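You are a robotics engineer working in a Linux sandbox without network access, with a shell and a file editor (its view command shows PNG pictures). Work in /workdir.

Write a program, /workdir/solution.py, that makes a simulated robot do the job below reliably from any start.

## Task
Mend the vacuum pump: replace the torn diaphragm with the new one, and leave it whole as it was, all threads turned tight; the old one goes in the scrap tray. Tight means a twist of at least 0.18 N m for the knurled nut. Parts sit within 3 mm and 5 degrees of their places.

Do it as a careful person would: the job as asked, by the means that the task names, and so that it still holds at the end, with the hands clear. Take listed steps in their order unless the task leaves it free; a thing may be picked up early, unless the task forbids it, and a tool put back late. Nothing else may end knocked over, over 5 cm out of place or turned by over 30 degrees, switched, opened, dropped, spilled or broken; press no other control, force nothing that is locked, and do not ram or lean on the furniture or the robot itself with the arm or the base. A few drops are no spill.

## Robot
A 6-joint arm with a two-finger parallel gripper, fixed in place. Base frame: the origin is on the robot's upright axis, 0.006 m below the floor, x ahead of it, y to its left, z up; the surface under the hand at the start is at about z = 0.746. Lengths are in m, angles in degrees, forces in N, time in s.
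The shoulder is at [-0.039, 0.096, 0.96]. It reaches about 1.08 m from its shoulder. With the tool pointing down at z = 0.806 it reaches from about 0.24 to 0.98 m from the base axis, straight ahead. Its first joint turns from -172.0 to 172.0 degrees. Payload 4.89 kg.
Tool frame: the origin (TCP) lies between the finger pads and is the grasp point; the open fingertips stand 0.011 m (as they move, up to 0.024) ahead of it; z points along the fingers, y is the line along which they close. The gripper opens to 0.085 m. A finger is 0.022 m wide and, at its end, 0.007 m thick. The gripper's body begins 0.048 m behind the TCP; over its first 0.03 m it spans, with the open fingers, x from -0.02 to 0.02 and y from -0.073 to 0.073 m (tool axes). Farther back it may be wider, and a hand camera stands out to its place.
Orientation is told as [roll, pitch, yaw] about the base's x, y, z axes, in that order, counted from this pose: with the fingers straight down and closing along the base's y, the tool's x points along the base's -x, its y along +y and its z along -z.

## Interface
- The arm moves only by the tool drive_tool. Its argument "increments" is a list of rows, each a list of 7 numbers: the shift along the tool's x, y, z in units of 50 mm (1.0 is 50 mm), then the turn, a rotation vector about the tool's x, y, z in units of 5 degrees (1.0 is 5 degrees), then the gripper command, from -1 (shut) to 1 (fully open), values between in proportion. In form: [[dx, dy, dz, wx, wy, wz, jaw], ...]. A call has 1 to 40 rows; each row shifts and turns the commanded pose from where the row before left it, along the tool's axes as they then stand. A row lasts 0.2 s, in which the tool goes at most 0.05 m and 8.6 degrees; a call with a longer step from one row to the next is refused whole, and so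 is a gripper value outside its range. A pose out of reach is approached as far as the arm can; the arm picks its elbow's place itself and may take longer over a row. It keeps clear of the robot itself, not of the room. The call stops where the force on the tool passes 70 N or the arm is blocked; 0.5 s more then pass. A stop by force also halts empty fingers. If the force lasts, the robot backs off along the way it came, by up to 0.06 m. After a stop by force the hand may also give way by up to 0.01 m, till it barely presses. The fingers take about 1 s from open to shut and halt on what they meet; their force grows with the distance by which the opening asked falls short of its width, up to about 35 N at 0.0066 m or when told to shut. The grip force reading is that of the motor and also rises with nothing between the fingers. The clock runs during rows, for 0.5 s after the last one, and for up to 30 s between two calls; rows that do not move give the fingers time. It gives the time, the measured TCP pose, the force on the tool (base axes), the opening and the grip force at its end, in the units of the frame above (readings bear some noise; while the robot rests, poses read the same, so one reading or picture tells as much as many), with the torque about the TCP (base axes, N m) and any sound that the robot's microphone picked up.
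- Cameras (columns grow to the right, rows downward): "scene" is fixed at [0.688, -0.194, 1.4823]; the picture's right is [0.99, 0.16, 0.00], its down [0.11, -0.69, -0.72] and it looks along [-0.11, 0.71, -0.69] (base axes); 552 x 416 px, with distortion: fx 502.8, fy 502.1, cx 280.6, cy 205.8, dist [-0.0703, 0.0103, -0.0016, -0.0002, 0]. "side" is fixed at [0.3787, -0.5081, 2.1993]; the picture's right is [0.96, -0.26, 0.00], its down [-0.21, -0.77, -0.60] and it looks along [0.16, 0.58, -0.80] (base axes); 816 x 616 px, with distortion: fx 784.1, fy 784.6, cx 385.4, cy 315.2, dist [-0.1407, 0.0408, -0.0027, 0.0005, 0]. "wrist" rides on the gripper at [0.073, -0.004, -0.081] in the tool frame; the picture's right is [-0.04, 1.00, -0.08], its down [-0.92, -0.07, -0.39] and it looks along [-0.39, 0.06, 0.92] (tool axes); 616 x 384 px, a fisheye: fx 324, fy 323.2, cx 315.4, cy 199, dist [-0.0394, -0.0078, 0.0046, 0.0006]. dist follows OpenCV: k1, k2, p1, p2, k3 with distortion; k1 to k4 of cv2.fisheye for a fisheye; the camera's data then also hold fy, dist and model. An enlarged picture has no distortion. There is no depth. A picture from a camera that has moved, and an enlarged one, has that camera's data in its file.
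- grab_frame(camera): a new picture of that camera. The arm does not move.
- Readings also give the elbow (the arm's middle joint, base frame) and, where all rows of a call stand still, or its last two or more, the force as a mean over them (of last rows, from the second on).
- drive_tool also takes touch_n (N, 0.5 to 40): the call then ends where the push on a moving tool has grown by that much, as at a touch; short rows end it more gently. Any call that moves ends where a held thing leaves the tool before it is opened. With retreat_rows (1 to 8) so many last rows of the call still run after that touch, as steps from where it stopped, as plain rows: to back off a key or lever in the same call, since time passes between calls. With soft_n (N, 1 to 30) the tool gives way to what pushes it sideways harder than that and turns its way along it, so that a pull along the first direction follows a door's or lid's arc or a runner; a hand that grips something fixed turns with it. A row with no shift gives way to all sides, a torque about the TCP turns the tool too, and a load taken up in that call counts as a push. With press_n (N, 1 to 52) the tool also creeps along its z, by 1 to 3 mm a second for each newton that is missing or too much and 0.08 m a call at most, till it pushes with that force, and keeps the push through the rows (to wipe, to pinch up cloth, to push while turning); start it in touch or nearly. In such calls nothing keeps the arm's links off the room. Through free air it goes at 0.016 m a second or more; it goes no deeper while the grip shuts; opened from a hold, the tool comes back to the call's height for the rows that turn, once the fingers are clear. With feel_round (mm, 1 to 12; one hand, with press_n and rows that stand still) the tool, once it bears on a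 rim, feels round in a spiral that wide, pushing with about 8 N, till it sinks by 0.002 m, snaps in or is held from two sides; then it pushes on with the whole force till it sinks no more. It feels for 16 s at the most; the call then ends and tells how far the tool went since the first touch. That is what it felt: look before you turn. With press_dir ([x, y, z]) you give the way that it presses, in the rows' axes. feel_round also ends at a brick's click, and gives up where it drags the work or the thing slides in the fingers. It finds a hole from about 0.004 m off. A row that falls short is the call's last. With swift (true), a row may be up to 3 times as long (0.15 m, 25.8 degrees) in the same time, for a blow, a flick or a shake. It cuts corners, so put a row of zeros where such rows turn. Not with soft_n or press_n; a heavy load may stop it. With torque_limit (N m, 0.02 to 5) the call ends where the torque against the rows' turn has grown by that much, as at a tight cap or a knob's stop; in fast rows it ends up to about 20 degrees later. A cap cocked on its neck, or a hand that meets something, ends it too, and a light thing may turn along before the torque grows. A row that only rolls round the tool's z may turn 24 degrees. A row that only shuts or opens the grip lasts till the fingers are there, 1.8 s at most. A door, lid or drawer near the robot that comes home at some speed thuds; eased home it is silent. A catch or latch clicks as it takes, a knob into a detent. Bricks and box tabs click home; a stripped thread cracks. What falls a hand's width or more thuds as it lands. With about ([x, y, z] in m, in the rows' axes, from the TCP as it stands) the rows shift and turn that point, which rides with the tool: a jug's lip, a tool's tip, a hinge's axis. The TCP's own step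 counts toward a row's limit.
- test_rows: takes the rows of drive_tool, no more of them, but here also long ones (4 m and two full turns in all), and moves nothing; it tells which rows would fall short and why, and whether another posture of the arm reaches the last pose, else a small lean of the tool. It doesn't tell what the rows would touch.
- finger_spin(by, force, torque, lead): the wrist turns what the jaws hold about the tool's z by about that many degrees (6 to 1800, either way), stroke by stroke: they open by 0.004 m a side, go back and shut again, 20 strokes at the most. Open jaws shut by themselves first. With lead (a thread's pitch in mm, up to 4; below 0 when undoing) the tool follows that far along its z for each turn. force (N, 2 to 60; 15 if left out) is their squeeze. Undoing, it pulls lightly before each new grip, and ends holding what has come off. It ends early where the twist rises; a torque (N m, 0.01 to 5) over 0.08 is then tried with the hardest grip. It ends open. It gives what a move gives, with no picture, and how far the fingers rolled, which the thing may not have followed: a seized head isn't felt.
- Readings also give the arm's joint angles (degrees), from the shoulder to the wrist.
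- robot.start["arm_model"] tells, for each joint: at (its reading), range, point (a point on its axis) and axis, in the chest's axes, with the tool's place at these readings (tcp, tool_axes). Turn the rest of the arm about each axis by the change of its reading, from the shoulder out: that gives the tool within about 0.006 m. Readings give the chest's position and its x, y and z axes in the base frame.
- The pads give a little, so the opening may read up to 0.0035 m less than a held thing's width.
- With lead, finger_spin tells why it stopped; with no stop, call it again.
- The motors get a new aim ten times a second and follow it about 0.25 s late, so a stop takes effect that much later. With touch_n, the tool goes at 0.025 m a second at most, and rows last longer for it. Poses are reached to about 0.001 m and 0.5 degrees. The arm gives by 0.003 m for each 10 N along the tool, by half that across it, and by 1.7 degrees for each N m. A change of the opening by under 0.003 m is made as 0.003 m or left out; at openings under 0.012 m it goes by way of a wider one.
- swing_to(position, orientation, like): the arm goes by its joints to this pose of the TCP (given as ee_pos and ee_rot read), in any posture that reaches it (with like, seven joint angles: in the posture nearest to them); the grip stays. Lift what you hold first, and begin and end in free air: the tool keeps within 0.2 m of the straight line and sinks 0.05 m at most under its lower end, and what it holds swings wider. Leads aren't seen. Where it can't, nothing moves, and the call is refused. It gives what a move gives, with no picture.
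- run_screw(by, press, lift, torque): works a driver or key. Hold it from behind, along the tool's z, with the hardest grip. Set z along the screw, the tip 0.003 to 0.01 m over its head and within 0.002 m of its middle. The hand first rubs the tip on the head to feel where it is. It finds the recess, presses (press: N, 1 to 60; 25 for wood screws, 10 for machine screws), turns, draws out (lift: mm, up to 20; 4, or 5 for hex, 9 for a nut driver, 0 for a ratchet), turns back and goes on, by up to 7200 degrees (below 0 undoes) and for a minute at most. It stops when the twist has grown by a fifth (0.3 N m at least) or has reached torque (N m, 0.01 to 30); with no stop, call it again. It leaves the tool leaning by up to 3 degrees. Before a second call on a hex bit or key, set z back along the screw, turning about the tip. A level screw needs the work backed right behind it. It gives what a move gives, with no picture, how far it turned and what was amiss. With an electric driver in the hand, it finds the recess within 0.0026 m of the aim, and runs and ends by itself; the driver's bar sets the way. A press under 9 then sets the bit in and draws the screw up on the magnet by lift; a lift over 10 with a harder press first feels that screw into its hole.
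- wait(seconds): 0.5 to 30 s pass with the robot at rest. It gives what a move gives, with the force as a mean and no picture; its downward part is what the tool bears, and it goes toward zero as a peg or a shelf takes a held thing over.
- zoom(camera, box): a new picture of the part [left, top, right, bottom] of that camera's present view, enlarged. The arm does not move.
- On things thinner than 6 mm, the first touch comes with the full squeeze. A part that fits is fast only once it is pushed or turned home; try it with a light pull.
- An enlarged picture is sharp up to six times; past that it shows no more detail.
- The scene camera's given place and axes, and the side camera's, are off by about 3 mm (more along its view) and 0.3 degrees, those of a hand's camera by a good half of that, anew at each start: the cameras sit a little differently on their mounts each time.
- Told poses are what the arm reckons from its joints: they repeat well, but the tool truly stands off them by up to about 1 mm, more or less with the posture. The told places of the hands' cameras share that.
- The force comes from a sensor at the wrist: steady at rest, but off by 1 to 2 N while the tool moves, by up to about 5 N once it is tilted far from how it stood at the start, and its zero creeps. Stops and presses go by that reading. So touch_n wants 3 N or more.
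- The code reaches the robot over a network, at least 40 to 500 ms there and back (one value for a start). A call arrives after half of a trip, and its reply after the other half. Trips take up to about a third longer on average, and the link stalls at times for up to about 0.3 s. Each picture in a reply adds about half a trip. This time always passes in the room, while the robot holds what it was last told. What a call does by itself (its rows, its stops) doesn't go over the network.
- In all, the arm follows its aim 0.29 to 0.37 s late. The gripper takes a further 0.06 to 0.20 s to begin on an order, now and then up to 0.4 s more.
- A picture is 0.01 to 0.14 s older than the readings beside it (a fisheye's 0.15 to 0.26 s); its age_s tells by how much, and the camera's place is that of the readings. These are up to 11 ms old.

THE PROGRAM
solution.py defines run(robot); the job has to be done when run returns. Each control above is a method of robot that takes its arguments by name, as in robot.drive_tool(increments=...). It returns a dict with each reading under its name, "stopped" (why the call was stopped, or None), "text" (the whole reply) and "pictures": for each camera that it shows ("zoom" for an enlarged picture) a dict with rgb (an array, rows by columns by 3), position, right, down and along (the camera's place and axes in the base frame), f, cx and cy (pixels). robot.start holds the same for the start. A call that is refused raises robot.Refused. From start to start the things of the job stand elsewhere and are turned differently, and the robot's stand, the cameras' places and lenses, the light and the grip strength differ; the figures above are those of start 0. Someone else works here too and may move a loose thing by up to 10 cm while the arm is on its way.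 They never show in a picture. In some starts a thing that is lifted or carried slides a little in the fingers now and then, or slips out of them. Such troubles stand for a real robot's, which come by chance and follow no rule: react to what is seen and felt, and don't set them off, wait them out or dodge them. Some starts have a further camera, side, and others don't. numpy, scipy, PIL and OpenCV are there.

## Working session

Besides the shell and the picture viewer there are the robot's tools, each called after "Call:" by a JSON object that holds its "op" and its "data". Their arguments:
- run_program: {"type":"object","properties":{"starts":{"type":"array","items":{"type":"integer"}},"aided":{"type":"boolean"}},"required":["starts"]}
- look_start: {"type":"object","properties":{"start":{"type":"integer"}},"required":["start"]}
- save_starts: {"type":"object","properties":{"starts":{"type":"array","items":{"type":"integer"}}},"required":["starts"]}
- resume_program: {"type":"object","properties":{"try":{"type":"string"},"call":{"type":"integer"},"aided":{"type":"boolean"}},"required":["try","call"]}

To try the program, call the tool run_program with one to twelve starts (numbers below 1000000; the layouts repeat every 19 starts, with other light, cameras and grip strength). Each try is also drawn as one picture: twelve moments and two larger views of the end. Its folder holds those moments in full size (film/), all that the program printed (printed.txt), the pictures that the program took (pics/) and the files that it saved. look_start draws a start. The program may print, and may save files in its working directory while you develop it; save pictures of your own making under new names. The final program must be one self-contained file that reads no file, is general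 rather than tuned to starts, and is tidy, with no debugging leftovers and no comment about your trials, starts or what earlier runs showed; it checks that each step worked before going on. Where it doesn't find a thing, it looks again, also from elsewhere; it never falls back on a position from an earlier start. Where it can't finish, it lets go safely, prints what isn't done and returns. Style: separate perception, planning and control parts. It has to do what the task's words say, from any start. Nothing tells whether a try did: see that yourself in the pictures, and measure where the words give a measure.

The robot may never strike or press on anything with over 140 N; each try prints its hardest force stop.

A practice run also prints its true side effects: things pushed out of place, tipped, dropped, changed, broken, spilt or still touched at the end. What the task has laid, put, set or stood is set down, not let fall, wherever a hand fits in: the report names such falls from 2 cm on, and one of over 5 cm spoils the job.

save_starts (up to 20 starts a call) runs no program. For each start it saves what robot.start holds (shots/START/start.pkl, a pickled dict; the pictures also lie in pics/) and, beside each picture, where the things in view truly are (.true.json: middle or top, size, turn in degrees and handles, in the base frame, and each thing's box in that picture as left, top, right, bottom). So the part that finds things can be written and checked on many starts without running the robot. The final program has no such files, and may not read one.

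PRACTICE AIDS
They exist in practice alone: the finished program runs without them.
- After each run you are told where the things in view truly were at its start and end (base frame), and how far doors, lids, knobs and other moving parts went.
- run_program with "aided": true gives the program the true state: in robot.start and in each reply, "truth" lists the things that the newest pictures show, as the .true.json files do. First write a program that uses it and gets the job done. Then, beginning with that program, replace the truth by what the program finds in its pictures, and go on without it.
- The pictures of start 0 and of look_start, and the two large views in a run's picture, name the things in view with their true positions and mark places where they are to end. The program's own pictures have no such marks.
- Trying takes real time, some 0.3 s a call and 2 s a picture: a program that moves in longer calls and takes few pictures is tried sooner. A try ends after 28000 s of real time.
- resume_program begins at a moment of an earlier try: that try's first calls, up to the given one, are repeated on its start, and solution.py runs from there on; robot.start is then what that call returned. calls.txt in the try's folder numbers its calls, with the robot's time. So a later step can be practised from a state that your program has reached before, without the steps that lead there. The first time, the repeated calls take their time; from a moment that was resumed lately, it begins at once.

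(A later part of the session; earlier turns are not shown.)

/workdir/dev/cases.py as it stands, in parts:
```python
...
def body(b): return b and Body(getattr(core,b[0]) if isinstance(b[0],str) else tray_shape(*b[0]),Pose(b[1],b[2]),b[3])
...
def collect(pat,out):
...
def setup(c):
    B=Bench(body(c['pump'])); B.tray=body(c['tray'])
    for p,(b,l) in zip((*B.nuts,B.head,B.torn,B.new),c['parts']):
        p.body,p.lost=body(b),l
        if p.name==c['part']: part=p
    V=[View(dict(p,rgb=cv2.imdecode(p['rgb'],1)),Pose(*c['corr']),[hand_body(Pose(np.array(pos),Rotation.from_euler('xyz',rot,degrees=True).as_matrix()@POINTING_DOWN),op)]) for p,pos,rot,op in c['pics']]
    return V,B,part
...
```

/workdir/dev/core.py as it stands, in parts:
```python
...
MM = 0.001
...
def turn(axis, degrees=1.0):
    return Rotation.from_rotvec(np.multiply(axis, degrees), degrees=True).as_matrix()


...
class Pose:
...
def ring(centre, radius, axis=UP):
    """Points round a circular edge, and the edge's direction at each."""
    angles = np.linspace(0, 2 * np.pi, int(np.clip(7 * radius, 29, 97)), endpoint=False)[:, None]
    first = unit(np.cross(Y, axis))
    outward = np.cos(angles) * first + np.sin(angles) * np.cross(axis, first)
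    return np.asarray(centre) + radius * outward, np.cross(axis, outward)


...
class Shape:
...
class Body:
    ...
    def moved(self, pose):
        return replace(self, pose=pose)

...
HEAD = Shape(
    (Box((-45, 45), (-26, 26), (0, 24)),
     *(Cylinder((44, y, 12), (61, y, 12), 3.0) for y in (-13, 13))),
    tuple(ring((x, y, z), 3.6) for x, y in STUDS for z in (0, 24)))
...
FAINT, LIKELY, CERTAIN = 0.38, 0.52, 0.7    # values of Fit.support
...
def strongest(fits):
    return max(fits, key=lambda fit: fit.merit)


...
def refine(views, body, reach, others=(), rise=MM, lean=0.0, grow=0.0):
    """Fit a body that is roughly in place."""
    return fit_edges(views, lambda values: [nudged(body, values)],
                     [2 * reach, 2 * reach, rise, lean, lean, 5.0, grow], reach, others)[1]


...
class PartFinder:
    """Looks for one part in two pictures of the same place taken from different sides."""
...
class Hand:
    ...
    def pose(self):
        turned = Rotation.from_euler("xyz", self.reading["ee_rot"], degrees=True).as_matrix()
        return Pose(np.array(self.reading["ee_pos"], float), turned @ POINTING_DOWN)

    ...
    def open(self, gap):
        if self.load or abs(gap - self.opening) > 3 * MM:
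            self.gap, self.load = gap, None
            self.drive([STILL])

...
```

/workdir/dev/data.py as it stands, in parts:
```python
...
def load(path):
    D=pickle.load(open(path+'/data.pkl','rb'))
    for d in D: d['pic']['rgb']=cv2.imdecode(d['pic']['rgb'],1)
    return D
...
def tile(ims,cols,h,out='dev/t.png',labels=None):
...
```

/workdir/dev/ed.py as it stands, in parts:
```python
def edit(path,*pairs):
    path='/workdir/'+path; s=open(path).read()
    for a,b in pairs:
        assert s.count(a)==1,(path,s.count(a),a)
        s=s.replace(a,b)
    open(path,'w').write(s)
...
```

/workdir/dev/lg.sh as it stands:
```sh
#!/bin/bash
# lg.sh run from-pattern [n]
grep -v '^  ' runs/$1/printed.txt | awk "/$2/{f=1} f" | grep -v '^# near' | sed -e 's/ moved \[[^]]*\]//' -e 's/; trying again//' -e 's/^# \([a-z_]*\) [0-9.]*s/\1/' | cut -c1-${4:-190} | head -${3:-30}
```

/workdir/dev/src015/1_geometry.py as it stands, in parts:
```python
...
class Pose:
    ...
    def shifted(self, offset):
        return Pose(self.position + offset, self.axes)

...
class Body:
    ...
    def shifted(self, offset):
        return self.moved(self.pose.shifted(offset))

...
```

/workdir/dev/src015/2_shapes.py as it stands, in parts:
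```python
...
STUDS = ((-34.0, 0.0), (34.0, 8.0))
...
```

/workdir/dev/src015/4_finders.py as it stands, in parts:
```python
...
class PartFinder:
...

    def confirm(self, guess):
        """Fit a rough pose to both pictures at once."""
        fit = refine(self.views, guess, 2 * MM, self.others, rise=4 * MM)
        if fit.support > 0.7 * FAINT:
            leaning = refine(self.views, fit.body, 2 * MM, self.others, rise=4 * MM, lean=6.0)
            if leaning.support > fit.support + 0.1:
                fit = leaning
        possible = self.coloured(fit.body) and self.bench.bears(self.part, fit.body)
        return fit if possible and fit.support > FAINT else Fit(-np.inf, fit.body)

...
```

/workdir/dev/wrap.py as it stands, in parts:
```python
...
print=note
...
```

```bash
cd /workdir && cat dev/core.py; grep -n 'def tile' -A14 dev/data.py; cat > dev/h1.py <<'E'
import sys,pickle; sys.path.insert(0,'dev')
import cv2,numpy as np
from data import tile
rec=pickle.load(open('runs/021_start115/rec.pkl','rb'))
ims=[];L=[]
for i in (111,114,283,286,447,450):
    p=rec[i][2]['pictures']['zoom']; im=cv2.imdecode(p['rgb'],1)
    ims.append((255*(im/255)**.6).astype(np.uint8)); L.append(str(i))
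tile(ims,3,420,labels=L)
E
python3 dev/h1.py; ls -la dev/t.png
```

```text
"""Mend the vacuum pump: nuts off, head off, swap the diaphragm, head on, nuts tight.

Geometry    poses, simple solids and the shapes of the parts and of the hand
Perception  finds those shapes in pictures by their edges and colours
Planning    chooses resting places, grasps and routes
Control     moves the hand, feels for contact and turns threads
Job         the steps of the repair, each one checked before the next

Lengths are in metres and angles in degrees; shapes are drawn in millimetres.
"""
from copy import copy
from dataclasses import dataclass, field, replace
from functools import cached_property, lru_cache
from itertools import chain, cycle, permutations, product
from typing import NamedTuple

import cv2
import numpy as np
from scipy import ndimage
from scipy.spatial.transform import Rotation


class Trouble(Exception):
    """A step that could not be done."""


class Mishap(Trouble):
    """Something went wrong that a new look and another attempt may put right."""


class Dropped(Mishap):
    def __init__(self, body):
        super().__init__("it slipped out of the fingers")
        self.body = body


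# ======================================================================================
# Geometry
# ======================================================================================

MM = 0.001
SKIN = 0.1                  # a solid hides only what lies behind more than this much of it
X, Y, UP = np.eye(3)
POINTING_DOWN = np.diag([-1.0, 1.0, -1.0])


def length(vectors):
    return np.sqrt(np.einsum("...i,...i", vectors, vectors))


def unit(vectors):
    return vectors / np.maximum(length(vectors), 1e-12)[..., None]


def turn(axis, degrees=1.0):
    return Rotation.from_rotvec(np.multiply(axis, degrees), degrees=True).as_matrix()


def turn_vector(axes):
    return Rotation.from_matrix(axes).as_rotvec(degrees=True)


def heading(vector):
    return np.degrees(np.arctan2(vector[1], vector[0]))


def wrap(degrees):
    return (degrees + 180.0) % 360.0 - 180.0


def at_height(point, z):
    return np.array([point[0], point[1], z])


def apart(a, b):
    """Level distance between two points."""
    return float(length(a[:2] - b[:2]))


def grid(centre, radius, spacing):
    """Level points that cover a square round centre, the nearest first."""
    count = int(round(radius / spacing))
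    steps = spacing * np.arange(-count, count + 1)
    return sorted((centre + x * X + y * Y for x, y in product(steps, steps)),
                  key=lambda point: apart(point, centre))


def hand_down(yaw):
    return turn(UP, yaw) @ POINTING_DOWN


def tool_yaw(pose):
    return heading(pose.axes[:, 1]) - 90.0


def misfit(pose, other):
    """The distance and the angle between two poses."""
    return length(pose.position - other.position), length(turn_vector(pose.axes.T @ other.axes))


@dataclass(frozen=True, eq=False)
class Pose:
    position: np.ndarray
    axes: np.ndarray

    def __matmul__(self, other):
        return Pose(self.apply(other.position), self.axes @ other.axes)

    def apply(self, points):
        return np.asarray(points) @ self.axes.T + self.position

    def local(self, points):
        return (points - self.position) @ self.axes

    def inverse(self):
        return Pose(-self.position @ self.axes, self.axes.T)

    def shifted(self, offset):
        return Pose(self.position + offset, self.axes)

    def at_height(self, z):
        return Pose(at_height(self.position, z), self.axes)


class Box:
    def __init__(self, x, y, z):
        self.spans = np.array([sorted(x), sorted(y), sorted(z)], float)

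    def distance(self, points):
        beyond = np.maximum(self.spans[:, 0] - points, points - self.spans[:, 1])
        return length(np.maximum(beyond, 0)) + np.minimum(beyond.max(axis=-1), 0)

    def blocks(self, points, sights):
        enter, leave = crossing(points, sights, self.spans[:, 0] + SKIN, self.spans[:, 1] - SKIN)
        return np.maximum(enter.max(axis=1), 0) < np.minimum(leave.min(axis=1), 1)

    def edges(self):
        corners = np.array(list(product(*self.spans)))
        return [line(corners[i], corners[i + bit])
                for i in range(8) for bit in (1, 2, 4) if not i & bit]

    def flanks(self, eye):
        return []


class Cylinder:
    def __init__(self, foot, top, radius):
        self.foot, self.top, self.radius = np.array(foot, float), np.array(top, float), radius
        self.axis, self.height = unit(self.top - self.foot), length(self.top - self.foot)

    def distance(self, points):
        along = (points - self.foot) @ self.axis
        radial = length(points - self.foot - along[..., None] * self.axis) - self.radius
        axial = np.maximum(-along, along - self.height)
        return (np.hypot(np.maximum(radial, 0), np.maximum(axial, 0))
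                + np.minimum(np.maximum(radial, axial), 0))

    def blocks(self, points, sights):
        along, climb = (points - self.foot) @ self.axis, sights @ self.axis
        enter, leave = crossing(along, climb, SKIN, self.height - SKIN)
        out, way = points - self.foot - np.outer(along, self.axis), sights - np.outer(climb, self.axis)
        speed = np.maximum(length(way), 1e-9)
        nearest = -(out * way).sum(axis=1) / speed ** 2
        room = (self.radius - SKIN) ** 2 - length(out + nearest[:, None] * way) ** 2
        half = np.sqrt(np.maximum(room, 0)) / speed
        return (np.maximum(np.maximum(enter, nearest - half), 0)
                < np.minimum(np.minimum(leave, nearest + half), 1))

    def edges(self):
        return [ring(end, self.radius, self.axis) for end in (self.foot, self.top)]

    def flanks(self, eye):
        """The two lines at which the round wall turns out of sight."""
        across = np.cross(self.axis, eye - self.foot)
        if length(across) < 2 * self.radius:
            return []
        front, across = self.radius / length(across), self.radius * unit(across)
        near, side = front * np.cross(across, self.axis), np.sqrt(1 - front ** 2) * across
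        return [line(self.foot + rim, self.top + rim) for rim in (near - side, near + side)]


def crossing(start, way, low, high):
    """The multiples of way at which a ray from start enters and leaves the span."""
    way = np.where(np.abs(way) < 1e-9, 1e-9, way)
    ends = (low - start) / way, (high - start) / way
    return np.minimum(*ends), np.maximum(*ends)


def line(start, end):
    """Points along an edge, and the edge's direction at each."""
    count = int(np.clip(length(end - start), 3, 50))
    share = (np.arange(count)[:, None] + 0.5) / count
    return start + share * (end - start), np.tile(unit(end - start), (count, 1))


def ring(centre, radius, axis=UP):
    """Points round a circular edge, and the edge's direction at each."""
    angles = np.linspace(0, 2 * np.pi, int(np.clip(7 * radius, 29, 97)), endpoint=False)[:, None]
    first = unit(np.cross(Y, axis))
    outward = np.cos(angles) * first + np.sin(angles) * np.cross(axis, first)
    return np.asarray(centre) + radius * outward, np.cross(axis, outward)


def joined(curves):
    return tuple(np.vstack(column) for column in zip(*curves))


def post(x, y, z, radius):
    return Cylinder((x, y, z[0]), (x, y, z[1]), radius)


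@dataclass(frozen=True, eq=False)
class Shape:
    solids: tuple
    marks: tuple = ()       # edges within faces: bores and grooves

    @cached_property
    def sharp_edges(self):
        return joined(chain(self.marks, *(solid.edges() for solid in self.solids)))

    @cached_property
    def outline(self):
        return self.edges(np.zeros(3))[0]

    @cached_property
    def bounds(self):
        return Box(*zip(self.outline.min(axis=0), self.outline.max(axis=0)))

    def distance(self, points):
        return np.min([solid.distance(points) for solid in self.solids], axis=0)

    def blocks(self, points, eye):
        sights = eye - points
        behind = self.bounds.blocks(points, sights)
        if not behind.any():
            return behind
        return np.any([solid.blocks(points, sights) for solid in self.solids], axis=0)

    def edges(self, eye):
        return joined(chain([self.sharp_edges], *(solid.flanks(eye) for solid in self.solids)))


@dataclass(frozen=True, eq=False)
class Body:
    shape: Shape
    pose: Pose
    scale: float = MM       # metres for each unit of the shape

    def at(self, x, y, z):
        return self.pose.apply(self.scale * np.array([x, y, z]))

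    def local(self, points):
        return self.pose.local(points) / self.scale

    def distance(self, points):
        return self.scale * self.shape.distance(self.local(points))

    def hides(self, points, eye):
        return self.shape.blocks(self.local(points), self.local(eye))

    def moved(self, pose):
        return replace(self, pose=pose)

    def shifted(self, offset):
        return self.moved(self.pose.shifted(offset))

    def lying(self, axes, spot):
        """The body turned to these axes and resting on a level top, its middle over spot."""
        turned = self.moved(Pose(np.zeros(3), axes))
        return turned.shifted(spot - turned.foot)

    def carrying(self, shape, x=0.0, y=0.0, z=0.0):
        return Body(shape, Pose(self.at(x, y, z), self.pose.axes), self.scale)

    @property
    def position(self):
        return self.pose.position

    @property
    def outline(self):
        return self.pose.apply(self.scale * self.shape.outline)

    @property
    def middle(self):
        return self.at(0, 0, self.shape.outline[:, 2].max() / 2)

    @property
    def top(self):
        return at_height(self.middle, self.outline[:, 2].max())

    @property
    def foot(self):
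        return at_height(self.middle, self.outline[:, 2].min())

    @property
    def radius(self):
        return float(length(self.outline - self.middle).max())

    @property
    def yaw(self):
        return heading(self.pose.axes[:, 0])

    @property
    def tilt(self):
        return np.degrees(np.arccos(np.clip(self.pose.axes[2, 2], -1, 1)))


# The pump's own frame: on the bench under the diaphragm, x from the motor to the hose barbs.
STUDS = ((-34.0, 0.0), (34.0, 8.0))
SEAT_Z, DECK_Z, TOP_Z, STUD_Z = 50.0, 57.0, 81.0, 92.0
TRAY_FLOOR, TRAY_RIM = 4.0, 23.0

CASTINGS = (Box((-125, 75), (-45, 45), (0, 3)), Box((-45, 45), (-26, 26), (11, DECK_Z)),
            Cylinder((-101, 0, 33), (-45, 0, 33), 18))
PUMP = Shape(
    (*CASTINGS, *(post(x, y, (DECK_Z, STUD_Z), 2.3) for x, y in STUDS)),
    (ring((0, 0, DECK_Z), 21.5),))
WHOLE_PUMP = Shape(
    (*CASTINGS, Box((-45, 45), (-26, 26), (DECK_Z, TOP_Z)),
     *(post(x, y, (TOP_Z + 11, TOP_Z + 22), 12.25) for x, y in STUDS)))
HEAD = Shape(
    (Box((-45, 45), (-26, 26), (0, 24)),
     *(Cylinder((44, y, 12), (61, y, 12), 3.0) for y in (-13, 13))),
    tuple(ring((x, y, z), 3.6) for x, y in STUDS for z in (0, 24)))
NUT = Shape(
    (post(0, 0, (0, 12), 6.8), post(0, 0, (10.5, 22), 12.15)),
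    tuple(ring((0, 0, z), 3.8) for z in (0, 22)))
DIAPHRAGM = Shape(
    (post(0, 0, (0, 6.8), 20), post(0, 0, (5, 19.3), 7)),
    (ring((0, 0, 6.8), 17),))


def tip_reach(opening):
    """How far the fingertips stand ahead of the TCP."""
    return 0.024 - 0.013 * (max(opening - 0.010, 0) / 0.075) ** 2


@lru_cache(maxsize=8)
def hand_shape(opening):
    """Palm, wrist, camera, fingers and knuckles."""
    gap, tip = opening / MM / 2, tip_reach(opening) / MM
    solids = [Box((-20, 20), (-45 - 0.7 * gap, 45 + 0.7 * gap), (-80, -48)),
              post(0, 0, (-170, -78), 45), post(0, 0, (-300, -170), 62),
              Box((35, 105), (-25, 25), (-125, -85))]
    for side in (-1, 1):
        solids += [Box((-11.5, 11.5), (side * gap, side * (gap + 8)), (tip - 39, tip)),
                   Box((-9, 9), (side * gap, side * (gap + 15)), (tip - 39, tip - 6)),
                   Box((-20, 20), (side * gap, side * (gap + 36)), (-50, tip - 36))]
    return Shape(tuple(solids))


def hand_body(pose, opening):
    return Body(hand_shape(opening), pose)


# ======================================================================================
# Perception
# ======================================================================================

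BENCH_Z = 0.746             # the bench's rough height, until it has been measured
FAINT, LIKELY, CERTAIN = 0.38, 0.52, 0.7    # values of Fit.support
QUARTER_TURN = np.array([[0, 1], [-1, 0]])


class Fit(NamedTuple):
    """A body laid onto pictures."""

    merit: float            # ranks it among its rivals
    body: Body
    support: float = 0.0    # the share of its edges that the pictures confirm


def strongest(fits):
    return max(fits, key=lambda fit: fit.merit)


def placed_apart(body, other):
    return apart(body.middle, other.middle)


def turned_apart(body, other):
    return misfit(body.pose, other.pose)[1]


def distinct(fits, spacing, measure=placed_apart):
    """The fits in order of merit, without those within spacing of a better one."""
    kept = []
    for fit in sorted(fits, key=lambda fit: -fit.merit)[:300]:
        if len(kept) < 30 and all(measure(fit.body, other.body) > spacing for other in kept):
            kept.append(fit)
    return kept


class View:
    """A picture, its camera, and the hand and its load where they may hide part of it."""

    def __init__(self, picture, correction=None, hand=()):
        self.rgb = picture["rgb"].astype(np.float32)
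        axes = np.column_stack([picture[name] for name in ("right", "down", "along")])
        self.camera = Pose(np.asarray(picture["position"], float),
                           Rotation.from_matrix(axes).as_matrix())
        if correction is not None:
            self.camera = self.camera @ correction
        self.focal = np.array([picture["f"], picture.get("fy", picture["f"])])
        self.centre = np.array([picture["cx"], picture["cy"]])
        self.distortion = picture.get("dist")
        self.fisheye = picture.get("model") == "fisheye"
        self.size = np.array(self.rgb.shape[1::-1])
        self.hand = hand

    def project(self, points, camera=None):
        local = (camera or self.camera).local(np.asarray(points))
        if self.fisheye:
            angle = np.minimum(np.arctan2(length(local[..., :2]), local[..., 2]), 1.5)
            bent = angle * np.polyval([*self.distortion[3::-1], 1], angle ** 2)
            return unit(local[..., :2]) * bent[..., None] * self.focal + self.centre
        flat = local[..., :2] / np.maximum(local[..., 2:], 1e-4)
        if self.distortion is not None:
            k1, k2, p1, p2, k3 = self.distortion
            x, y = np.clip(flat[..., 0], -1, 1), np.clip(flat[..., 1], -1, 1)
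            r2 = x * x + y * y
            flat = flat * np.polyval([k3, k2, k1, 1], r2)[..., None] + np.stack(
                [2 * p1 * x * y + p2 * (r2 + 2 * x * x), p1 * (r2 + 2 * y * y) + 2 * p2 * x * y], -1)
        return flat * self.focal + self.centre

    def shows(self, pixels, margin=2):
        inside = np.all((pixels >= margin) & (pixels <= self.size - 1 - margin), axis=-1)
< truncated lines 428-1438 >
...D_Z), 0.072))
        pump, eyes.correction = gauge_pump(views, guess)
        hand.open(0.0)
        touch = pinch(pump.at(0, 0, TOP_Z), 0.0, axes)
        hand.settle(touch.shifted(0.015 * UP))
        if not hand.feel_down(touch.position[2] - 0.012):
            raise Mishap("its head is not felt where it was seen")
        rise = hand.pose.position[2] - touch.position[2]
        hand.rise(0.06)
        eyes.raise_camera(rise)
        self.bench = Bench(pump.shifted(rise * UP))

    def survey(self):
        """Look over the bench until two pictures agree on the tray and on the new diaphragm."""
        bench, planner, views = self.bench, self.planner, list(self.eyes.lenses.values())
        for along, away in ((0, -0.13), (0.25, -0.2), (0.25, 0.1), (-0.2, -0.2), (-0.2, 0.1),
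                            (0.45, -0.1), (0, 0.1)):
            self.go(planner.lookout(bench.pump.position + along * planner.along + away * planner.away))
            views.append(self.eyes.frame())
            trays = agreed([trays_in(view, bench.pump.position, 0.65) for view in views], 0.03)
            discs = agreed([blue_discs_in(view, bench.pump, 0.65) for view in views], 0.02)
            if trays and discs:
                bench.tray, bench.new.body = trays[0], discs[0]
                return
        raise Trouble(f"the {'new diaphragm' if trays else 'scrap tray'} is nowhere to be seen")

    def look_for_room(self):
        bench, planner = self.bench, self.planner
        self.go(planner.lookout(bench.pump.position - 0.14 * planner.away))
        bench.bare_spots, bench.bare_reach = bare_bench(self.eyes.frame(), bench.pump.position)

    def find_tray(self):
        """Hover over the tray until it is seen where it was seen before."""
        bench, planner = self.bench, self.planner
        axes = hand_down(planner.facing)
        for offset in grid(np.zeros(3), 0.08, 0.08):
            self.go(Pose(bench.tray.position + offset + CARRY_HEIGHT * UP - 0.04 * axes[:, 0], axes))
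            for _ in range(3):
                trays = trays_in(self.eyes.frame(), bench.tray.position, 0.25)
                if not trays:
                    break
                before, bench.tray = bench.tray, max(trays, key=lambda tray: tray.radius)
                if apart(before.position, bench.tray.position) < 0.012:
                    return
                self.go(Pose(bench.tray.position + CARRY_HEIGHT * UP - 0.04 * axes[:, 0], axes))
        raise Trouble("the scrap tray is nowhere to be seen")

    def find(self, part):
        for guess in chain([] if part.lost else [part.body], self.search(part)):
            body = self.inspect(part, guess)
            if body is not None:
                part.body, part.lost = body, False
                return
        raise Trouble(f"the {part.name} is nowhere to be seen")

    def inspect(self, part, guess):
        """Look closely, from two places, for a part where it is thought to be."""
        opening, views = max(opening_for(hold_on(guess).width), 0.05), []
        for pose in self.planner.viewpoints(part, guess, opening):
            self.go(pose)
            self.hand.open(opening)
            views.append(self.eyes.close_up(guess.middle, guess.radius + 0.03))
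        finder = PartFinder(views, self.bench, part)
        fits = [finder.near(guess)]
        if fits[0].support < CERTAIN or part.lost:
            fits += finder.around(guess.middle, 0.03)
        likely = [fit for fit in fits if fit.support > LIKELY]
        return strongest(likely).body if likely else None

    def search(self, part):
        """Places where a part seems to lie, seen from above: round where it was, then round the pump."""
        bench, planner = self.bench, self.planner
        last = at_height(part.body.middle, bench.z)
        centres = (last, *grid(last, 0.22, 0.22), *grid(bench.pump.position, 0.15, 0.15))
        for centre, sideways in zip(centres, cycle((planner.along, planner.away))):
            views = []
            for side in (-0.08, 0.08):
                self.go(planner.lookout(centre + side * sideways + 0.04 * planner.away))
                self.hand.open(WIDEST)
                views.append(self.eyes.close_up(centre + 0.03 * UP, 0.17))
            for fit in PartFinder(views, bench, part).around(centre, 0.14)[:2]:
                yield fit.body

    # ---- handling parts

    def pick(self, part, grasp=None):
        """Take hold of a part and lift it free; a nut on its stud is unscrewed."""
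        hand, body = self.hand, part.body
        grasp = grasp or self.planner.best_grasp(part, body)
        part.missed.append(grasp)
        self.straddle(grasp)
        if body.shape is NUT and part.over_home:
            hand.unscrew(part.home.position)
            body = body.moved(hand.pose @ grasp.pose.inverse() @ body.pose)
        hand.grip(body, grasp.width)
        part.missed, part.settled = [], False
        way_out = UP if part.over_home else -grasp.pose.axes[:, 2]
        hand.move(hand.pose.shifted(0.04 * way_out), SLOW)

    def straddle(self, grasp):
        """Bring the open fingers in along their length, to either side of a part."""
        hand = self.hand
        before = grasp.pose.shifted(-(0.07 if grasp.lean else 0.03) * grasp.pose.axes[:, 2])
        hand.open(grasp.opening)
        self.go(before)
        hand.settle(before)
        if hand.feel_to(grasp.pose, 6.0, SLOW) and misfit(hand.pose, grasp.pose)[0] > 2 * MM:
            raise Mishap("the fingers met something on their way down")
        hand.settle(grasp.pose)

    def check_load(self):
        hand = self.hand
        view = self.eyes.close_up(hand.carried.middle, hand.load.radius + 0.012)
        load = fit_load(view, hand.pose, hand.load)
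        if load is None:
            raise Mishap("it is not seen squarely in the fingers")
        hand.load = load

    def lower(self, pose, height):
        """Come down by feel from a height over a pose; returns how far short of it the hand stays."""
        above = pose.shifted(height * UP)
        self.go(above)
        self.hand.settle(above)
        self.hand.feel_down(pose.position[2] - 0.008)
        return self.hand.pose.position[2] - pose.position[2]

    def let_go(self, part):
        hand = self.hand
        part.body, part.settled = hand.carried, True
        hand.open(opening_for(hand.load_width))
        hand.rise(0.04, 3 * SLOW)

    def set_down(self, part, spot):
        """Set the held part on a level top, upright if it is held so; tells whether it got down."""
        load = self.hand.load
        if (POINTING_DOWN @ load.pose.axes)[2, 2] > np.cos(np.radians(UPRIGHT)):
            poses = upright_releases(load, spot, self.bench.pump.yaw)
        else:
            poses = [release_pose(load, hand_down(yaw), spot) for yaw in range(0, 360, 15)]
        return self.release(part, poses)

    def release(self, part, poses):
        """Let go at the best of these poses, if the part gets down to it."""
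        pose = self.planner.best_release(part, poses, opening_for(self.hand.load_width))
        if self.lower(pose, 0.03) > 0.012:
            return False
        self.let_go(part)
        return True

    def park(self, part):
        if not any(self.set_down(part, spot) for spot in self.planner.free_spots(part)):
            raise Trouble(f"the {part.name} does not get down onto the bench")

    def set_aside(self, part):
        self.pick(part)
        self.park(part)

    def offer_up(self, part, spot, lead_in, play):
        """Lower the held part into its fit, which begins lead_in over the spot where it ends."""
        hand, planner = self.hand, self.planner

        def aim():
            poses = upright_releases(hand.load, spot, part.home.yaw)
            return planner.best_release(part, poses, opening_for(hand.load_width))

        for _ in range(2):
            self.go(aim().shifted((lead_in + 0.02) * UP))
            self.check_load()
            pose = aim()
            if self.lower(pose, lead_in + 0.005) > play:
                hand.feel_in()
                hand.feel_down(pose.position[2] - 0.004)
            if -5.5 * MM < hand.pose.position[2] - pose.position[2] <= play:
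                return
            hand.rise(lead_in + 0.01, SLOW)
        raise Mishap("it does not go into its place")

    def draw_out(self, part, grasp):
        """Slide a part out from where the fingers have no room beside it."""
        press, shift = self.planner.way_out(part, grasp)
        self.hand.open(0.0)
        self.go(press.shifted(0.02 * UP))
        if self.hand.feel_down(press.position[2] - 0.02):
            self.hand.drag(shift)
            part.body = part.body.shifted(shift)
        self.hand.rise(0.04, 3 * SLOW)

    def turn_over(self, part):
        """Give a fallen part a quarter turn towards upright, or take it where there is room to."""
        hand, planner, spot = self.hand, self.planner, part.body.foot
        move = planner.turn_in_place(part)
        if move:
            self.pick(part, move[0])
            poses = [release_pose(hand.load, move[1], spot)]
            hand.creep(poses[0].shifted(0.03 * UP), GENTLE)
        else:
            spot, yaw = planner.turning_place(part)
            self.pick(part)
            swings = [yaw - tool_yaw(grasp.pose) for grasp, _ in turning_grasps(hand.carried)]
            poses = [release_pose(hand.load, turn(UP, swing) @ hand.pose.axes, spot)
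                     for swing in swings or [0]]
        self.release(part, poses)

    def made_ready(self, part, any_way_up):
        """Whether a part can be taken as it lies; if not, it is moved one step towards that."""
        planner = self.planner
        grasp = planner.best_grasp(part, part.body)
        if part.over_home:
            return True
        if planner.clearance(grasp.pose, grasp.opening, part) < -MM:
            self.draw_out(part, grasp)
        elif any_way_up or (part.body.tilt < UPRIGHT and not grasp.lean):
            return True
        elif part.body.tilt < UPRIGHT:
            self.set_aside(part)
        else:
            self.turn_over(part)
        return False

    def bring(self, part, done, deliver, any_way_up=False):
        """Look at a part and move it, until it is seen to be where it belongs."""
        for _ in range(ATTEMPTS):
            try:
                if self.hand.load:
                    self.park(part)
                self.find(part)
                if done():
                    return
                if self.made_ready(part, any_way_up):
                    deliver()
            except Mishap as mishap:
                print(f"{part.name}: {mishap}; trying again")
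                self.back_off(part, mishap)
        raise Trouble(f"the {part.name} did not get to its place")

    def back_off(self, part, mishap):
        """Note where a part was lost, and take the hand a little way out of the trouble."""
        hand = self.hand
        if isinstance(mishap, Dropped):
            part.body, part.lost = mishap.body, True
        if not hand.load and hand.gap == 0:
            hand.open(hand.opening + 0.01)
        try:
            hand.rise(0.03, SLOW)
        except Dropped as dropped:
            self.back_off(part, dropped)

    # ---- the steps

    def take_off(self, part):
        self.look_for_room()
        self.bring(part, lambda: part.body.foot[2] < self.bench.z + 0.01,
                   lambda: self.set_aside(part), any_way_up=True)

    def scrap_torn(self):
        bench, torn = self.bench, self.bench.torn

        def in_tray():
            """One that fell in is taken up again and set down, unless the fingers can't get at it."""
            if not torn.settled and len(torn.missed) < 4:
                return False
            self.find_tray()
            return bench.in_tray(torn)

        def deliver():
            self.pick(torn)
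            self.find_tray()
            if not self.set_down(torn, bench.tray.at(0, 0, TRAY_FLOOR)):
                raise Mishap("it does not get down into the tray")

        self.bring(torn, in_tray, deliver, any_way_up=True)

    def put_on(self, part):
        def deliver():
            mouth = self.bench.pump.at(0, 0, STUD_Z if part is self.bench.head else DECK_Z)
            self.pick(part)
            self.offer_up(part, part.home.position, mouth[2] - part.home.position[2], 2 * MM)
            self.let_go(part)

        self.bring(part, lambda: part.at_home, deliver)

    def fasten(self, nut):
        def deliver():
            self.pick(nut)
            self.offer_up(nut, nut.home.at(0, 0, 7), 4 * MM, 2.5 * MM)
            self.hand.screw_on(nut.home.position)
            nut.body = nut.home
            self.hand.rise(0.04, 3 * SLOW)

        self.bring(nut, lambda: nut.at_home, deliver)

    def prove(self, nut):
        def twist():
            self.straddle(self.planner.best_grasp(nut, nut.home))
            nut.tight = self.hand.stands_twist()
            if not nut.tight:
                self.hand.screw_on(nut.home.position)
            self.hand.rise(0.04, 3 * SLOW)

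        self.bring(nut, lambda: nut.tight, twist, any_way_up=True)

    def withdraw(self):
        """Set down whatever is still held and take the hand up out of the way."""
        hand = self.hand
        if hand.load:
            hand.feel_down(self.bench.z, stride=SLOW)
        if hand.gap == 0:
            hand.open(hand.opening + 0.012)
        hand.move(hand.pose.at_height(BENCH_Z + SURVEY_HEIGHT))


def run(robot):
    repair = Repair(robot)
    steps = list(repair.steps())
    try:
        while steps:
            steps[0][1]()
            steps.pop(0)
        print("The pump is mended.")
    except (Trouble, robot.Refused) as trouble:
        print(f"Stopped: {trouble}. Not done: {'; '.join(name for name, _ in steps)}.")
    try:
        repair.withdraw()
    except (Trouble, robot.Refused) as trouble:
        print(f"The hand could not be taken clear: {trouble}.")
8:def tile(ims,cols,h,out='dev/t.png',labels=None):
9-    o=[]
10-    for k,im in enumerate(ims):
11-        if im.ndim==2: im=np.dstack([im]*3)
12-        im=np.ascontiguousarray(np.clip(im,0,255).astype(np.uint8)[:,:,::-1]); s=h/im.shape[0]
13-        im=cv2.resize(im,(int(round(im.shape[1]*s)),h),interpolation=cv2.INTER_AREA if s<1 else cv2.INTER_CUBIC)
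14-        if labels: cv2.putText(im,str(labels[k]),(3,14),0,0.5,(0,255,255),1)
15-        o.append(im)
16-    w=max(i.shape[1] for i in o); o=[np.pad(i,((0,0),(0,w-i.shape[1]),(0,0))) for i in o]
17-    while len(o)%cols: o.append(o[0]*0)
18-    cv2.imwrite(out,np.vstack([np.hstack(o[i:i+cols]) for i in range(0,len(o),cols)]))
19-def overlay(view,bodies,others=(),gamma=0.7):
20-    im=(255*(view.rgb/255.)**gamma).astype(np.uint8).copy()
21-    if view.hand:
22-        m=(view.cover<5).astype(np.uint8); cs,_=cv2.findContours(m,cv2.RETR_LIST,cv2.CHAIN_APPROX_NONE); cv2.drawContours(im,cs,-1,(255,0,255),1)
-rw-r--r-- 1 agent agent 1098666 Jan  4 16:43 dev/t.png
```

View /workdir/dev/t.png

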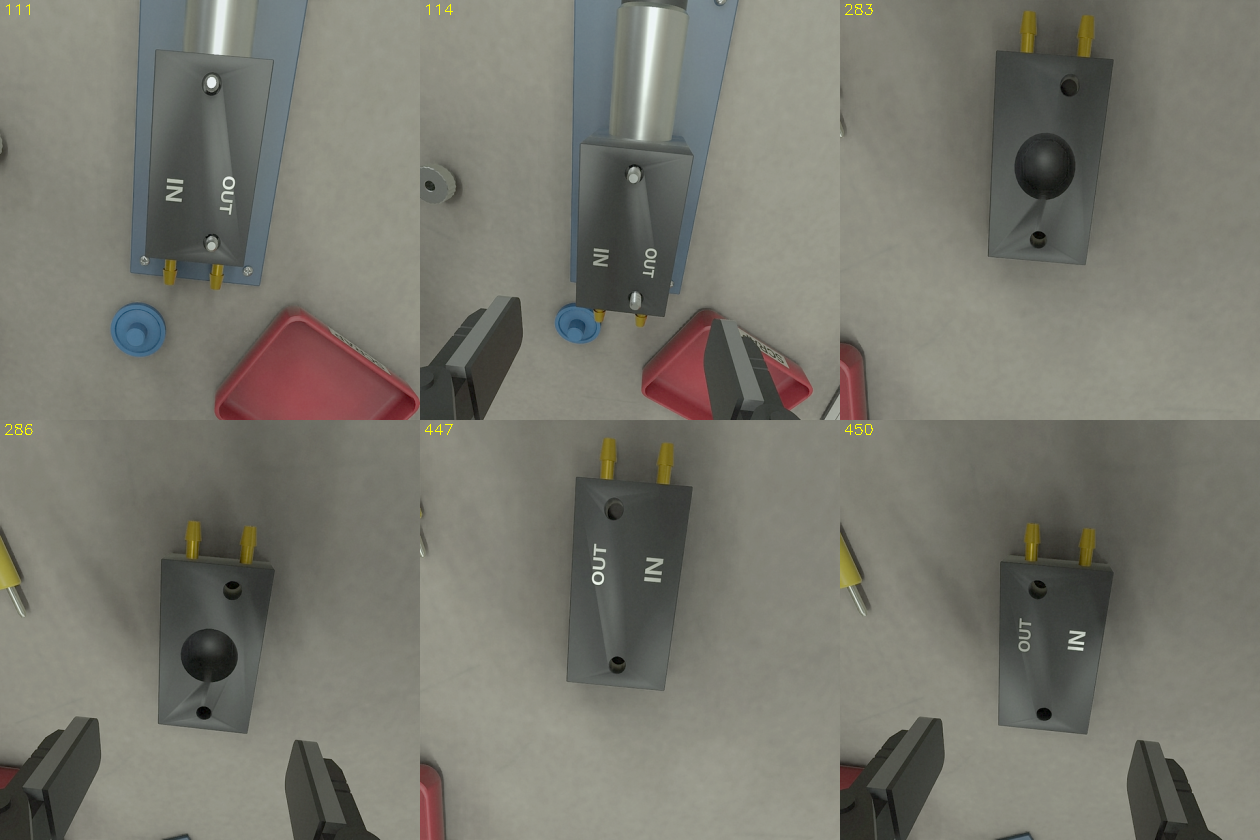

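```bash
cd /workdir && cat build.sh && cp -r src dev/src021 && cat > dev/h2.py <<'E'
from cases import *
import cases
run='runs/021_start115'
C=collect('021_start115','/tmp/c115.pkl')
C=[c for c in C if 'head' in c['part']]
for c in C:
    V,B,part=setup(c); F=PartFinder(V,B,part); b=body(c['found'][0][1])
    flip=b.moved(b.pose@Pose(np.array([0,0,24*b.scale]),turn(X,180)))
    print(c['id'],c['calls'],round(b.tilt))
    for bb in (b,flip):
        if bb.tilt>90:
            out=[]
            for r in (13,13.5,14,14.5,15,15.5,16):
                S=Shape(HEAD.solids,HEAD.marks+(ring((0,0,0),r),))
                f=refine(F.views,replace(bb,shape=S),2*MM,F.others,rise=4*MM); out.append((r,f.merit,round(f.support,2)))
            print('  down',out)
        else:
            f=refine(F.views,bb,2*MM,F.others,rise=4*MM); print('  up',f.merit,round(f.support,2))
E
python3 dev/h2.py
```

```text
#!/bin/bash
# build.sh [dev [extra.py...]]
cd /workdir; cat src/[1-7]_*.py > dev/core.py
if [ "$1" = dev ]; then shift; cat dev/core.py dev/wrap.py "$@" > solution.py; else cp dev/core.py solution.py; fi
python -c "import ast;ast.parse(open('solution.py').read())"; python -m pyflakes dev/core.py 2>/dev/null; wc -l solution.py
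021-115.0 [111, 114] 180
  down [(13, np.float64(205.0), 0.63), (13.5, np.float64(209.0), 0.64), (14, np.float64(212.0), 0.65), (14.5, np.float64(223.0), 0.66), (15, np.float64(235.0), 0.67), (15.5, np.float64(218.0), 0.63), (16, np.float64(148.0), 0.57)]
  up 337.0 0.77
021-115.2 [283, 286] 1
  up 257.0 0.55
  down [(13, np.float64(152.0), 0.49), (13.5, np.float64(133.0), 0.48), (14, np.float64(261.0), 0.55), (14.5, np.float64(524.0), 0.71), (15, np.float64(465.0), 0.73), (15.5, np.float64(209.0), 0.52), (16, np.float64(116.0), 0.47)]
021-115.3 [385, 388] 180
  down [(13, np.float64(179.0), 0.57), (13.5, np.float64(148.0), 0.54), (14, np.float64(191.0), 0.58), (14.5, np.float64(488.0), 0.75), (15, np.float64(464.0), 0.76), (15.5, np.float64(152.0), 0.55), (16, np.float64(138.0), 0.54)]
  up 269.0 0.64
021-115.4 [447, 450] 0
  up 299.0 0.59
  down [(13, np.float64(100.0), 0.47), (13.5, np.float64(105.0), 0.47), (14, np.float64(81.0), 0.45), (14.5, np.float64(71.0), 0.45), (15, np.float64(73.0), 0.45), (15.5, np.float64(102.0), 0.47), (16, np.float64(98.0), 0.47)]
```

```bash
cd /workdir && dev/lg.sh 021_start118 'seating the new' 32 150; echo; grep -n '^!!' runs/021_start119/printed.txt runs/021_start121/printed.txt
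```

```text
===== seating the new diaphragm call 168 t 598.9
inspect new diaphragm [0.6627, -0.2016, 0.7459] home [-193.0, 84.3, -53.0] tilt 0.0 
# pick new diaphragm  lean 0 yaw -10.0 room 43.3
!! new diaphragm: it slipped out of the fingers
around (np.float64(27.0), 0.49, [0.666, -0.281, 0.759], 138.0) TRUE []
around (np.float64(131.0), 0.69, [0.665, -0.28, 0.759], 138.0) TRUE []
inspect new diaphragm [0.6702, -0.2844, 0.7661] home [-111.2, 99.1, -32.8] tilt 138.0 
# pick new diaphragm  lean 0 yaw -40.0 room 20.9
lower short -0.3
inspect new diaphragm [0.3579, -0.6033, 0.7637] home [234.4, -183.3, -35.3] tilt 138.0 
# pick new diaphragm turning lean -28.0 yaw -139.0 room 33.7
lower short 0.5
around (np.float64(183.0), 0.74, [0.369, -0.614, 0.758], 138.0) TRUE []
inspect new diaphragm [0.3639, -0.6097, 0.7652] home [240.2, -176.8, -33.8] tilt 138.0 
# pick new diaphragm  lean 0 yaw -37.0 room 31.1
lower short -1.3
around (np.float64(164.0), 0.69, [0.364, -0.6, 0.758], 138.0) TRUE []
inspect new diaphragm [0.3579, -0.6029, 0.7655] home [234.0, -183.4, -33.5] tilt 137.8 
# pick new diaphragm turning lean -28.0 yaw -153.0 room 34.6
lower short 1.8
around (np.float64(280.0), 0.62, [0.348, -0.606, 0.757], 0.0) TRUE []
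inspect new diaphragm [0.3484, -0.6061, 0.7466] home [238.0, -192.5, -52.4] tilt 0.0 
# pick new diaphragm  lean 0 yaw -10.0 room 42.2
fit_load sup 0.88 fits 601 shift [-1.1, -0.2, 1.3] at [-1.6, -0.3, 35.9] axis [1.0, -0.1] 
lower short -1.8
around (np.float64(270.0), 0.68, [0.561, -0.386, 0.809], 1.0) TRUE []
inspect new diaphragm [0.5613, -0.3859, 0.7985] home [-0.4, -0.3, -0.4] tilt 0.6 
===== putting the pump head back call 315 t 976.9
inspect pump head [0.4018, -0.2393, 0.7464] home [-132.0, -172.3, -60.0] tilt 0.0 
# pick pump head  lean 0 yaw -90.0 room 67.7
!! pump head: the fingers met something on their way down
around (np.float64(150.0), 0.56, [0.472, -0.242, 0.759], 2.0) TRUE []

runs/021_start119/printed.txt:314:!! motor-side nut: the fingers did not close on it; trying again
runs/021_start119/printed.txt:494:!! The pump is mended.
runs/021_start121/printed.txt:349:!! motor-side nut: the fingers did not close on it; trying again
runs/021_start121/printed.txt:416:!! motor-side nut: it slipped out of the fingers; trying again
runs/021_start121/printed.txt:584:!! The pump is mended.
```

```bash
cd /workdir && dev/lg.sh 021_start118 'pump head back' 14 150; for r in 119 121; do dev/lg.sh 021_start$r 'second nut on' 22 150; done; sed -n '305,314p' runs/021_start119/printed.txt | cut -c1-170;  sed -n '342,349p' runs/021_start121/printed.txt | cut -c1-170
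```

```text
===== putting the pump head back call 315 t 976.9
inspect pump head [0.4018, -0.2393, 0.7464] home [-132.0, -172.3, -60.0] tilt 0.0 
# pick pump head  lean 0 yaw -90.0 room 67.7
!! pump head: the fingers met something on their way down
around (np.float64(150.0), 0.56, [0.472, -0.242, 0.759], 2.0) TRUE []
inspect pump head [0.4721, -0.2417, 0.7467] home [-135.9, -102.0, -59.6] tilt 2.0 
# pick pump head  lean 0 yaw -93.0 room 12.8
fit_load sup 0.85 fits 330 shift [-0.0, -0.2, 0.4] at [0.7, -0.2, 26.2] axis [0.1, -0.9] 
lower short -0.4
inspect pump head [0.5609, -0.3863, 0.8057] home [0.1, -0.6, -0.6] tilt 0.1 
===== screwing the first nut on call 362 t 1086.2
inspect hose-side nut [0.3574, -0.3652, 0.7465] home [-38.5, -213.6, -85.1] tilt 0.4 
# pick hose-side nut  lean 0 yaw -6.0 room 42.5
fit_load sup 0.9 fits 9 shift [-0.5, -0.3, -0.9] at [-0.9, -0.5, 28.9] axis [0.4, 0.6] 
===== screwing the second nut on call 230 t 914.5
inspect motor-side nut [0.4469, -0.2106, 0.7462] home [35.8, -128.8, -85.5] tilt 0.1 
# pick motor-side nut  lean 0 yaw -11.0 room 60.3
!! motor-side nut: the fingers did not close on it
around TRUE []
inspect motor-side nut NONE
around (np.float64(139.0), 0.63, [0.415, -0.128, 0.756], 65.0) TRUE []
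inspect motor-side nut [0.4075, -0.1207, 0.7525] home [-51.4, -173.9, -79.2] tilt 65.0 
# pick motor-side nut  lean 0 yaw -42.0 room 75.6
lower short 0.9
around (np.float64(161.0), 0.7, [0.375, -0.216, 0.758], 65.0) TRUE []
inspect motor-side nut [0.3691, -0.2257, 0.7529] home [55.8, -205.5, -78.8] tilt 65.0 
# pick motor-side nut turning lean -28.0 yaw -117.0 room 84.5
lower short -0.2
inspect motor-side nut [0.3746, -0.2155, 0.7451] home [45.2, -200.7, -86.6] tilt 0.1 
# pick motor-side nut  lean 0 yaw -12.0 room 128.2
fit_load sup 0.92 fits 759 shift [-0.5, 0.3, 0.2] at [-0.4, 0.2, 31.3] axis [-0.4, -0.1] 
lower short -2.2
inspect motor-side nut [0.5779, -0.183, 0.8316] home [-0.2, 0.2, -0.1] tilt 0.0 
===== testing that the first nut is tight call 344 t 1309.6
inspect hose-side nut [0.582, -0.2569, 0.8307] home [-0.0, 0.3, -1.0] tilt 0.0 
stands_twist True [0.01, 0.07, 0.35, 0.01]
===== screwing the second nut on call 268 t 1076.7
inspect motor-side nut [0.4531, -0.1547, 0.73] home [36.1, -131.2, -83.6] tilt 0.1 
# pick motor-side nut  lean 0 yaw -4.0 room 63.6
!! motor-side nut: the fingers did not close on it
around TRUE []
inspect motor-side nut NONE
around (np.float64(181.0), 0.64, [0.487, -0.1, 0.74], 65.0) TRUE []
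inspect motor-side nut [0.4927, -0.0903, 0.7362] home [-34.4, -104.0, -77.4] tilt 65.0 
# pick motor-side nut  lean 0 yaw 72.0 room 20.7
lower short -0.8
around (np.float64(158.0), 0.58, [0.387, -0.189, 0.741], 65.0) TRUE []
inspect motor-side nut [0.3823, -0.198, 0.7363] home [91.6, -192.9, -77.3] tilt 65.1 
# pick motor-side nut turning lean -28.0 yaw -105.0 room 84.9
!! motor-side nut: it slipped out of the fingers
around (np.float64(51.0), 0.52, [0.434, -0.214, 0.742], 163.0) TRUE []
around (np.float64(202.0), 0.79, [0.434, -0.212, 0.742], 90.0) TRUE []
inspect motor-side nut [0.4235, -0.2064, 0.7424] home [92.4, -150.9, -71.2] tilt 90.0 
# pick motor-side nut  lean 0 yaw -17.0 room 67.5
lower short 2.1
inspect motor-side nut [0.3828, -0.1995, 0.7425] home [93.0, -192.1, -71.1] tilt 89.9 
# pick motor-side nut turning lean -28.0 yaw -106.0 room 82.8
lower short 0.6
  238 drive_ 3 t 931.4 0.4475 -0.2111 0.8063 R -0.1 0.2 -14.9 F -0.1 -0.3 -0.4 Tz 0.04 op 0.0428 0.0 j6 -31.3 
  239 drive_ 3 t 932.7 0.4471 -0.2101 0.8074 R 0.2 -0.3 -14.9 F -0.2 -0.2 -0.4 Tz 0.03 op 0.0428 0.0 j6 -31.5 
  240 drive_ 3 t 934.0 0.4461 -0.2106 0.8066 R -0.1 0.2 -14.9 F -0.1 -0.6 -0.6 Tz 0.05 op 0.0428 0.0 j6 -31.3 
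  241 drive_ 3 t 935.4 0.4475 -0.2111 0.8075 R -0.1 0.1 -14.9 F -0.6 -0.2 -0.6 Tz 0.02 op 0.0428 0.0 j6 -31.3 
  242 drive_ 8 touch_=6.0 t 937.7 0.4464 -0.2106 0.777 R 0.2 -0.2 -14.9 F -0.6 -0.4 0.4 Tz 0.05 op 0.0428 0.1 j6 -31.6 
  243 drive_ 3 t 939.0 0.4477 -0.211 0.7771 R 0.0 0.2 -14.9 F -0.6 0.2 0.2 Tz 0.04 op 0.0428 0.1 j6 -31.2 
  244 drive_ 3 t 940.5 0.4462 -0.2102 0.7763 R -0.2 -0.5 -14.9 F -0.5 -0.3 -0.3 Tz 0.05 op 0.0428 0.1 j6 -31.4 
  245 drive_ 3 t 941.9 0.4465 -0.2106 0.7769 R 0.0 0.2 -14.9 F -0.2 -0.5 -0.3 Tz 0.04 op 0.0428 0.0 j6 -31.3 
  246 drive_ 1 t 943.4 0.4465 -0.2106 0.7769 R 0.0 0.2 -14.9 F -0.3 -0.4 -0.3 Tz 0.04 op 0.0 31.4 j6 -31.3 
!! motor-side nut: the fingers did not close on it; trying again
  277 drive_ 3 t 1095.3 0.4532 -0.1553 0.79 R 0.1 0.0 -14.7 F 0.1 0.0 -0.7 Tz 0.04 op 0.0415 0.1 j6 -25.4 
  278 drive_ 3 t 1096.7 0.4536 -0.1539 0.7899 R 0.1 0.0 -14.7 F 0.2 -0.7 -0.9 Tz 0.04 op 0.0415 0.1 j6 -25.2 
  279 drive_ 3 t 1098.0 0.453 -0.1552 0.7909 R -0.5 0.0 -15.1 F 0.0 -0.5 -1.0 Tz 0.05 op 0.0415 0.1 j6 -24.7 
  280 drive_ 8 touch_=6.0 t 1100.4 0.4526 -0.1548 0.7603 R -0.1 -0.2 -14.6 F -0.3 -0.6 -0.6 Tz 0.04 op 0.0415 0.0 j6 -25.4 
  281 drive_ 3 t 1101.8 0.4536 -0.1541 0.7604 R 0.2 0.1 -14.6 F -0.3 -0.7 -0.4 Tz 0.04 op 0.0415 0.1 j6 -25.4 
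  282 drive_ 3 t 1103.2 0.4528 -0.1547 0.7603 R 0.2 0.1 -15.1 F -0.2 -0.5 -0.5 Tz 0.05 op 0.0415 0.1 j6 -25.0 
  283 drive_ 1 t 1104.7 0.4528 -0.1546 0.7603 R 0.2 0.1 -15.1 F -0.1 -0.3 -1.1 Tz 0.04 op 0.0 21.3 j6 -25.0 
!! motor-side nut: the fingers did not close on it; trying again
```

```bash
cd /workdir && python3 - <<'E'
import sys; sys.path.insert(0,'dev')
from ed import *
edit('src/2_shapes.py',("""    tuple(ring((x, y, z), 3.6) for x, y in STUDS for z in (0, 24)))""","""    (ring((0, 0, 0), 14.7), *(ring((x, y, z), 3.6) for x, y in STUDS for z in (0, 24))))"""))
edit('src/1_geometry.py',("""    def carrying(self""","""    def rolled_over(self):
        \"\"\"The body given a half turn about its length, its middle staying in place.\"\"\"
        turned = self.moved(Pose(self.position, self.pose.axes @ turn(X, 180)))
        return turned.shifted(self.middle - turned.middle)

    def carrying(self"""))
edit('src/4_finders.py',("""    def confirm(self, guess):
        \"\"\"Fit a rough pose to both pictures at once.\"\"\"
        fit = refine(self.views, guess, 2 * MM, self.others, rise=4 * MM)
        if fit.support > 0.7 * FAINT:
            leaning = refine(self.views, fit.body, 2 * MM, self.others, rise=4 * MM, lean=6.0)
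""","""    def fit(self, guess, lean=0.0):
        return refine(self.views, guess, 2 * MM, self.others, rise=4 * MM, lean=lean)

    def confirm(self, guess):
        \"\"\"Fit a rough pose to both pictures at once; the head's outline is the same either way up.\"\"\"
        fit = self.fit(guess)
        if fit.support > 0.7 * FAINT:
            if guess.shape is HEAD:
                fit = strongest([fit, self.fit(fit.body.rolled_over())])
            leaning = self.fit(fit.body, lean=6.0)
"""))
E
./build.sh dev; grep -n 'HEAD' src/5_planning.py; time python3 dev/g3.py "'head' in c['part']" 2>&1 | tail -20
```

```text
1869 solution.py
60:    if body.shape is HEAD:
114:    yaws = [yaw - heading(axes @ load.pose.axes[:, 0])] if load.shape is HEAD else range(0, 360, 15)
014-20.5 head 0.03 FALSE None [(622, 0.86, 180)]
head/0.03/FALSE=1 head/0.03/ok=16 head/0.14/ok=16 mean t 23.4
('head', 0.03, False) 85
('head', 0.03, True) 67 71 72 76 78 80 81 83 83 84 84 85 85 88 89 91
('head', 0.14, False) 39 49
('head', 0.14, True) 47 65 66 67 67 68 75 76 77 77 77 78 79 79 80 82
real	6m49.737s
user	12m53.075s
sys	0m0.843s
```

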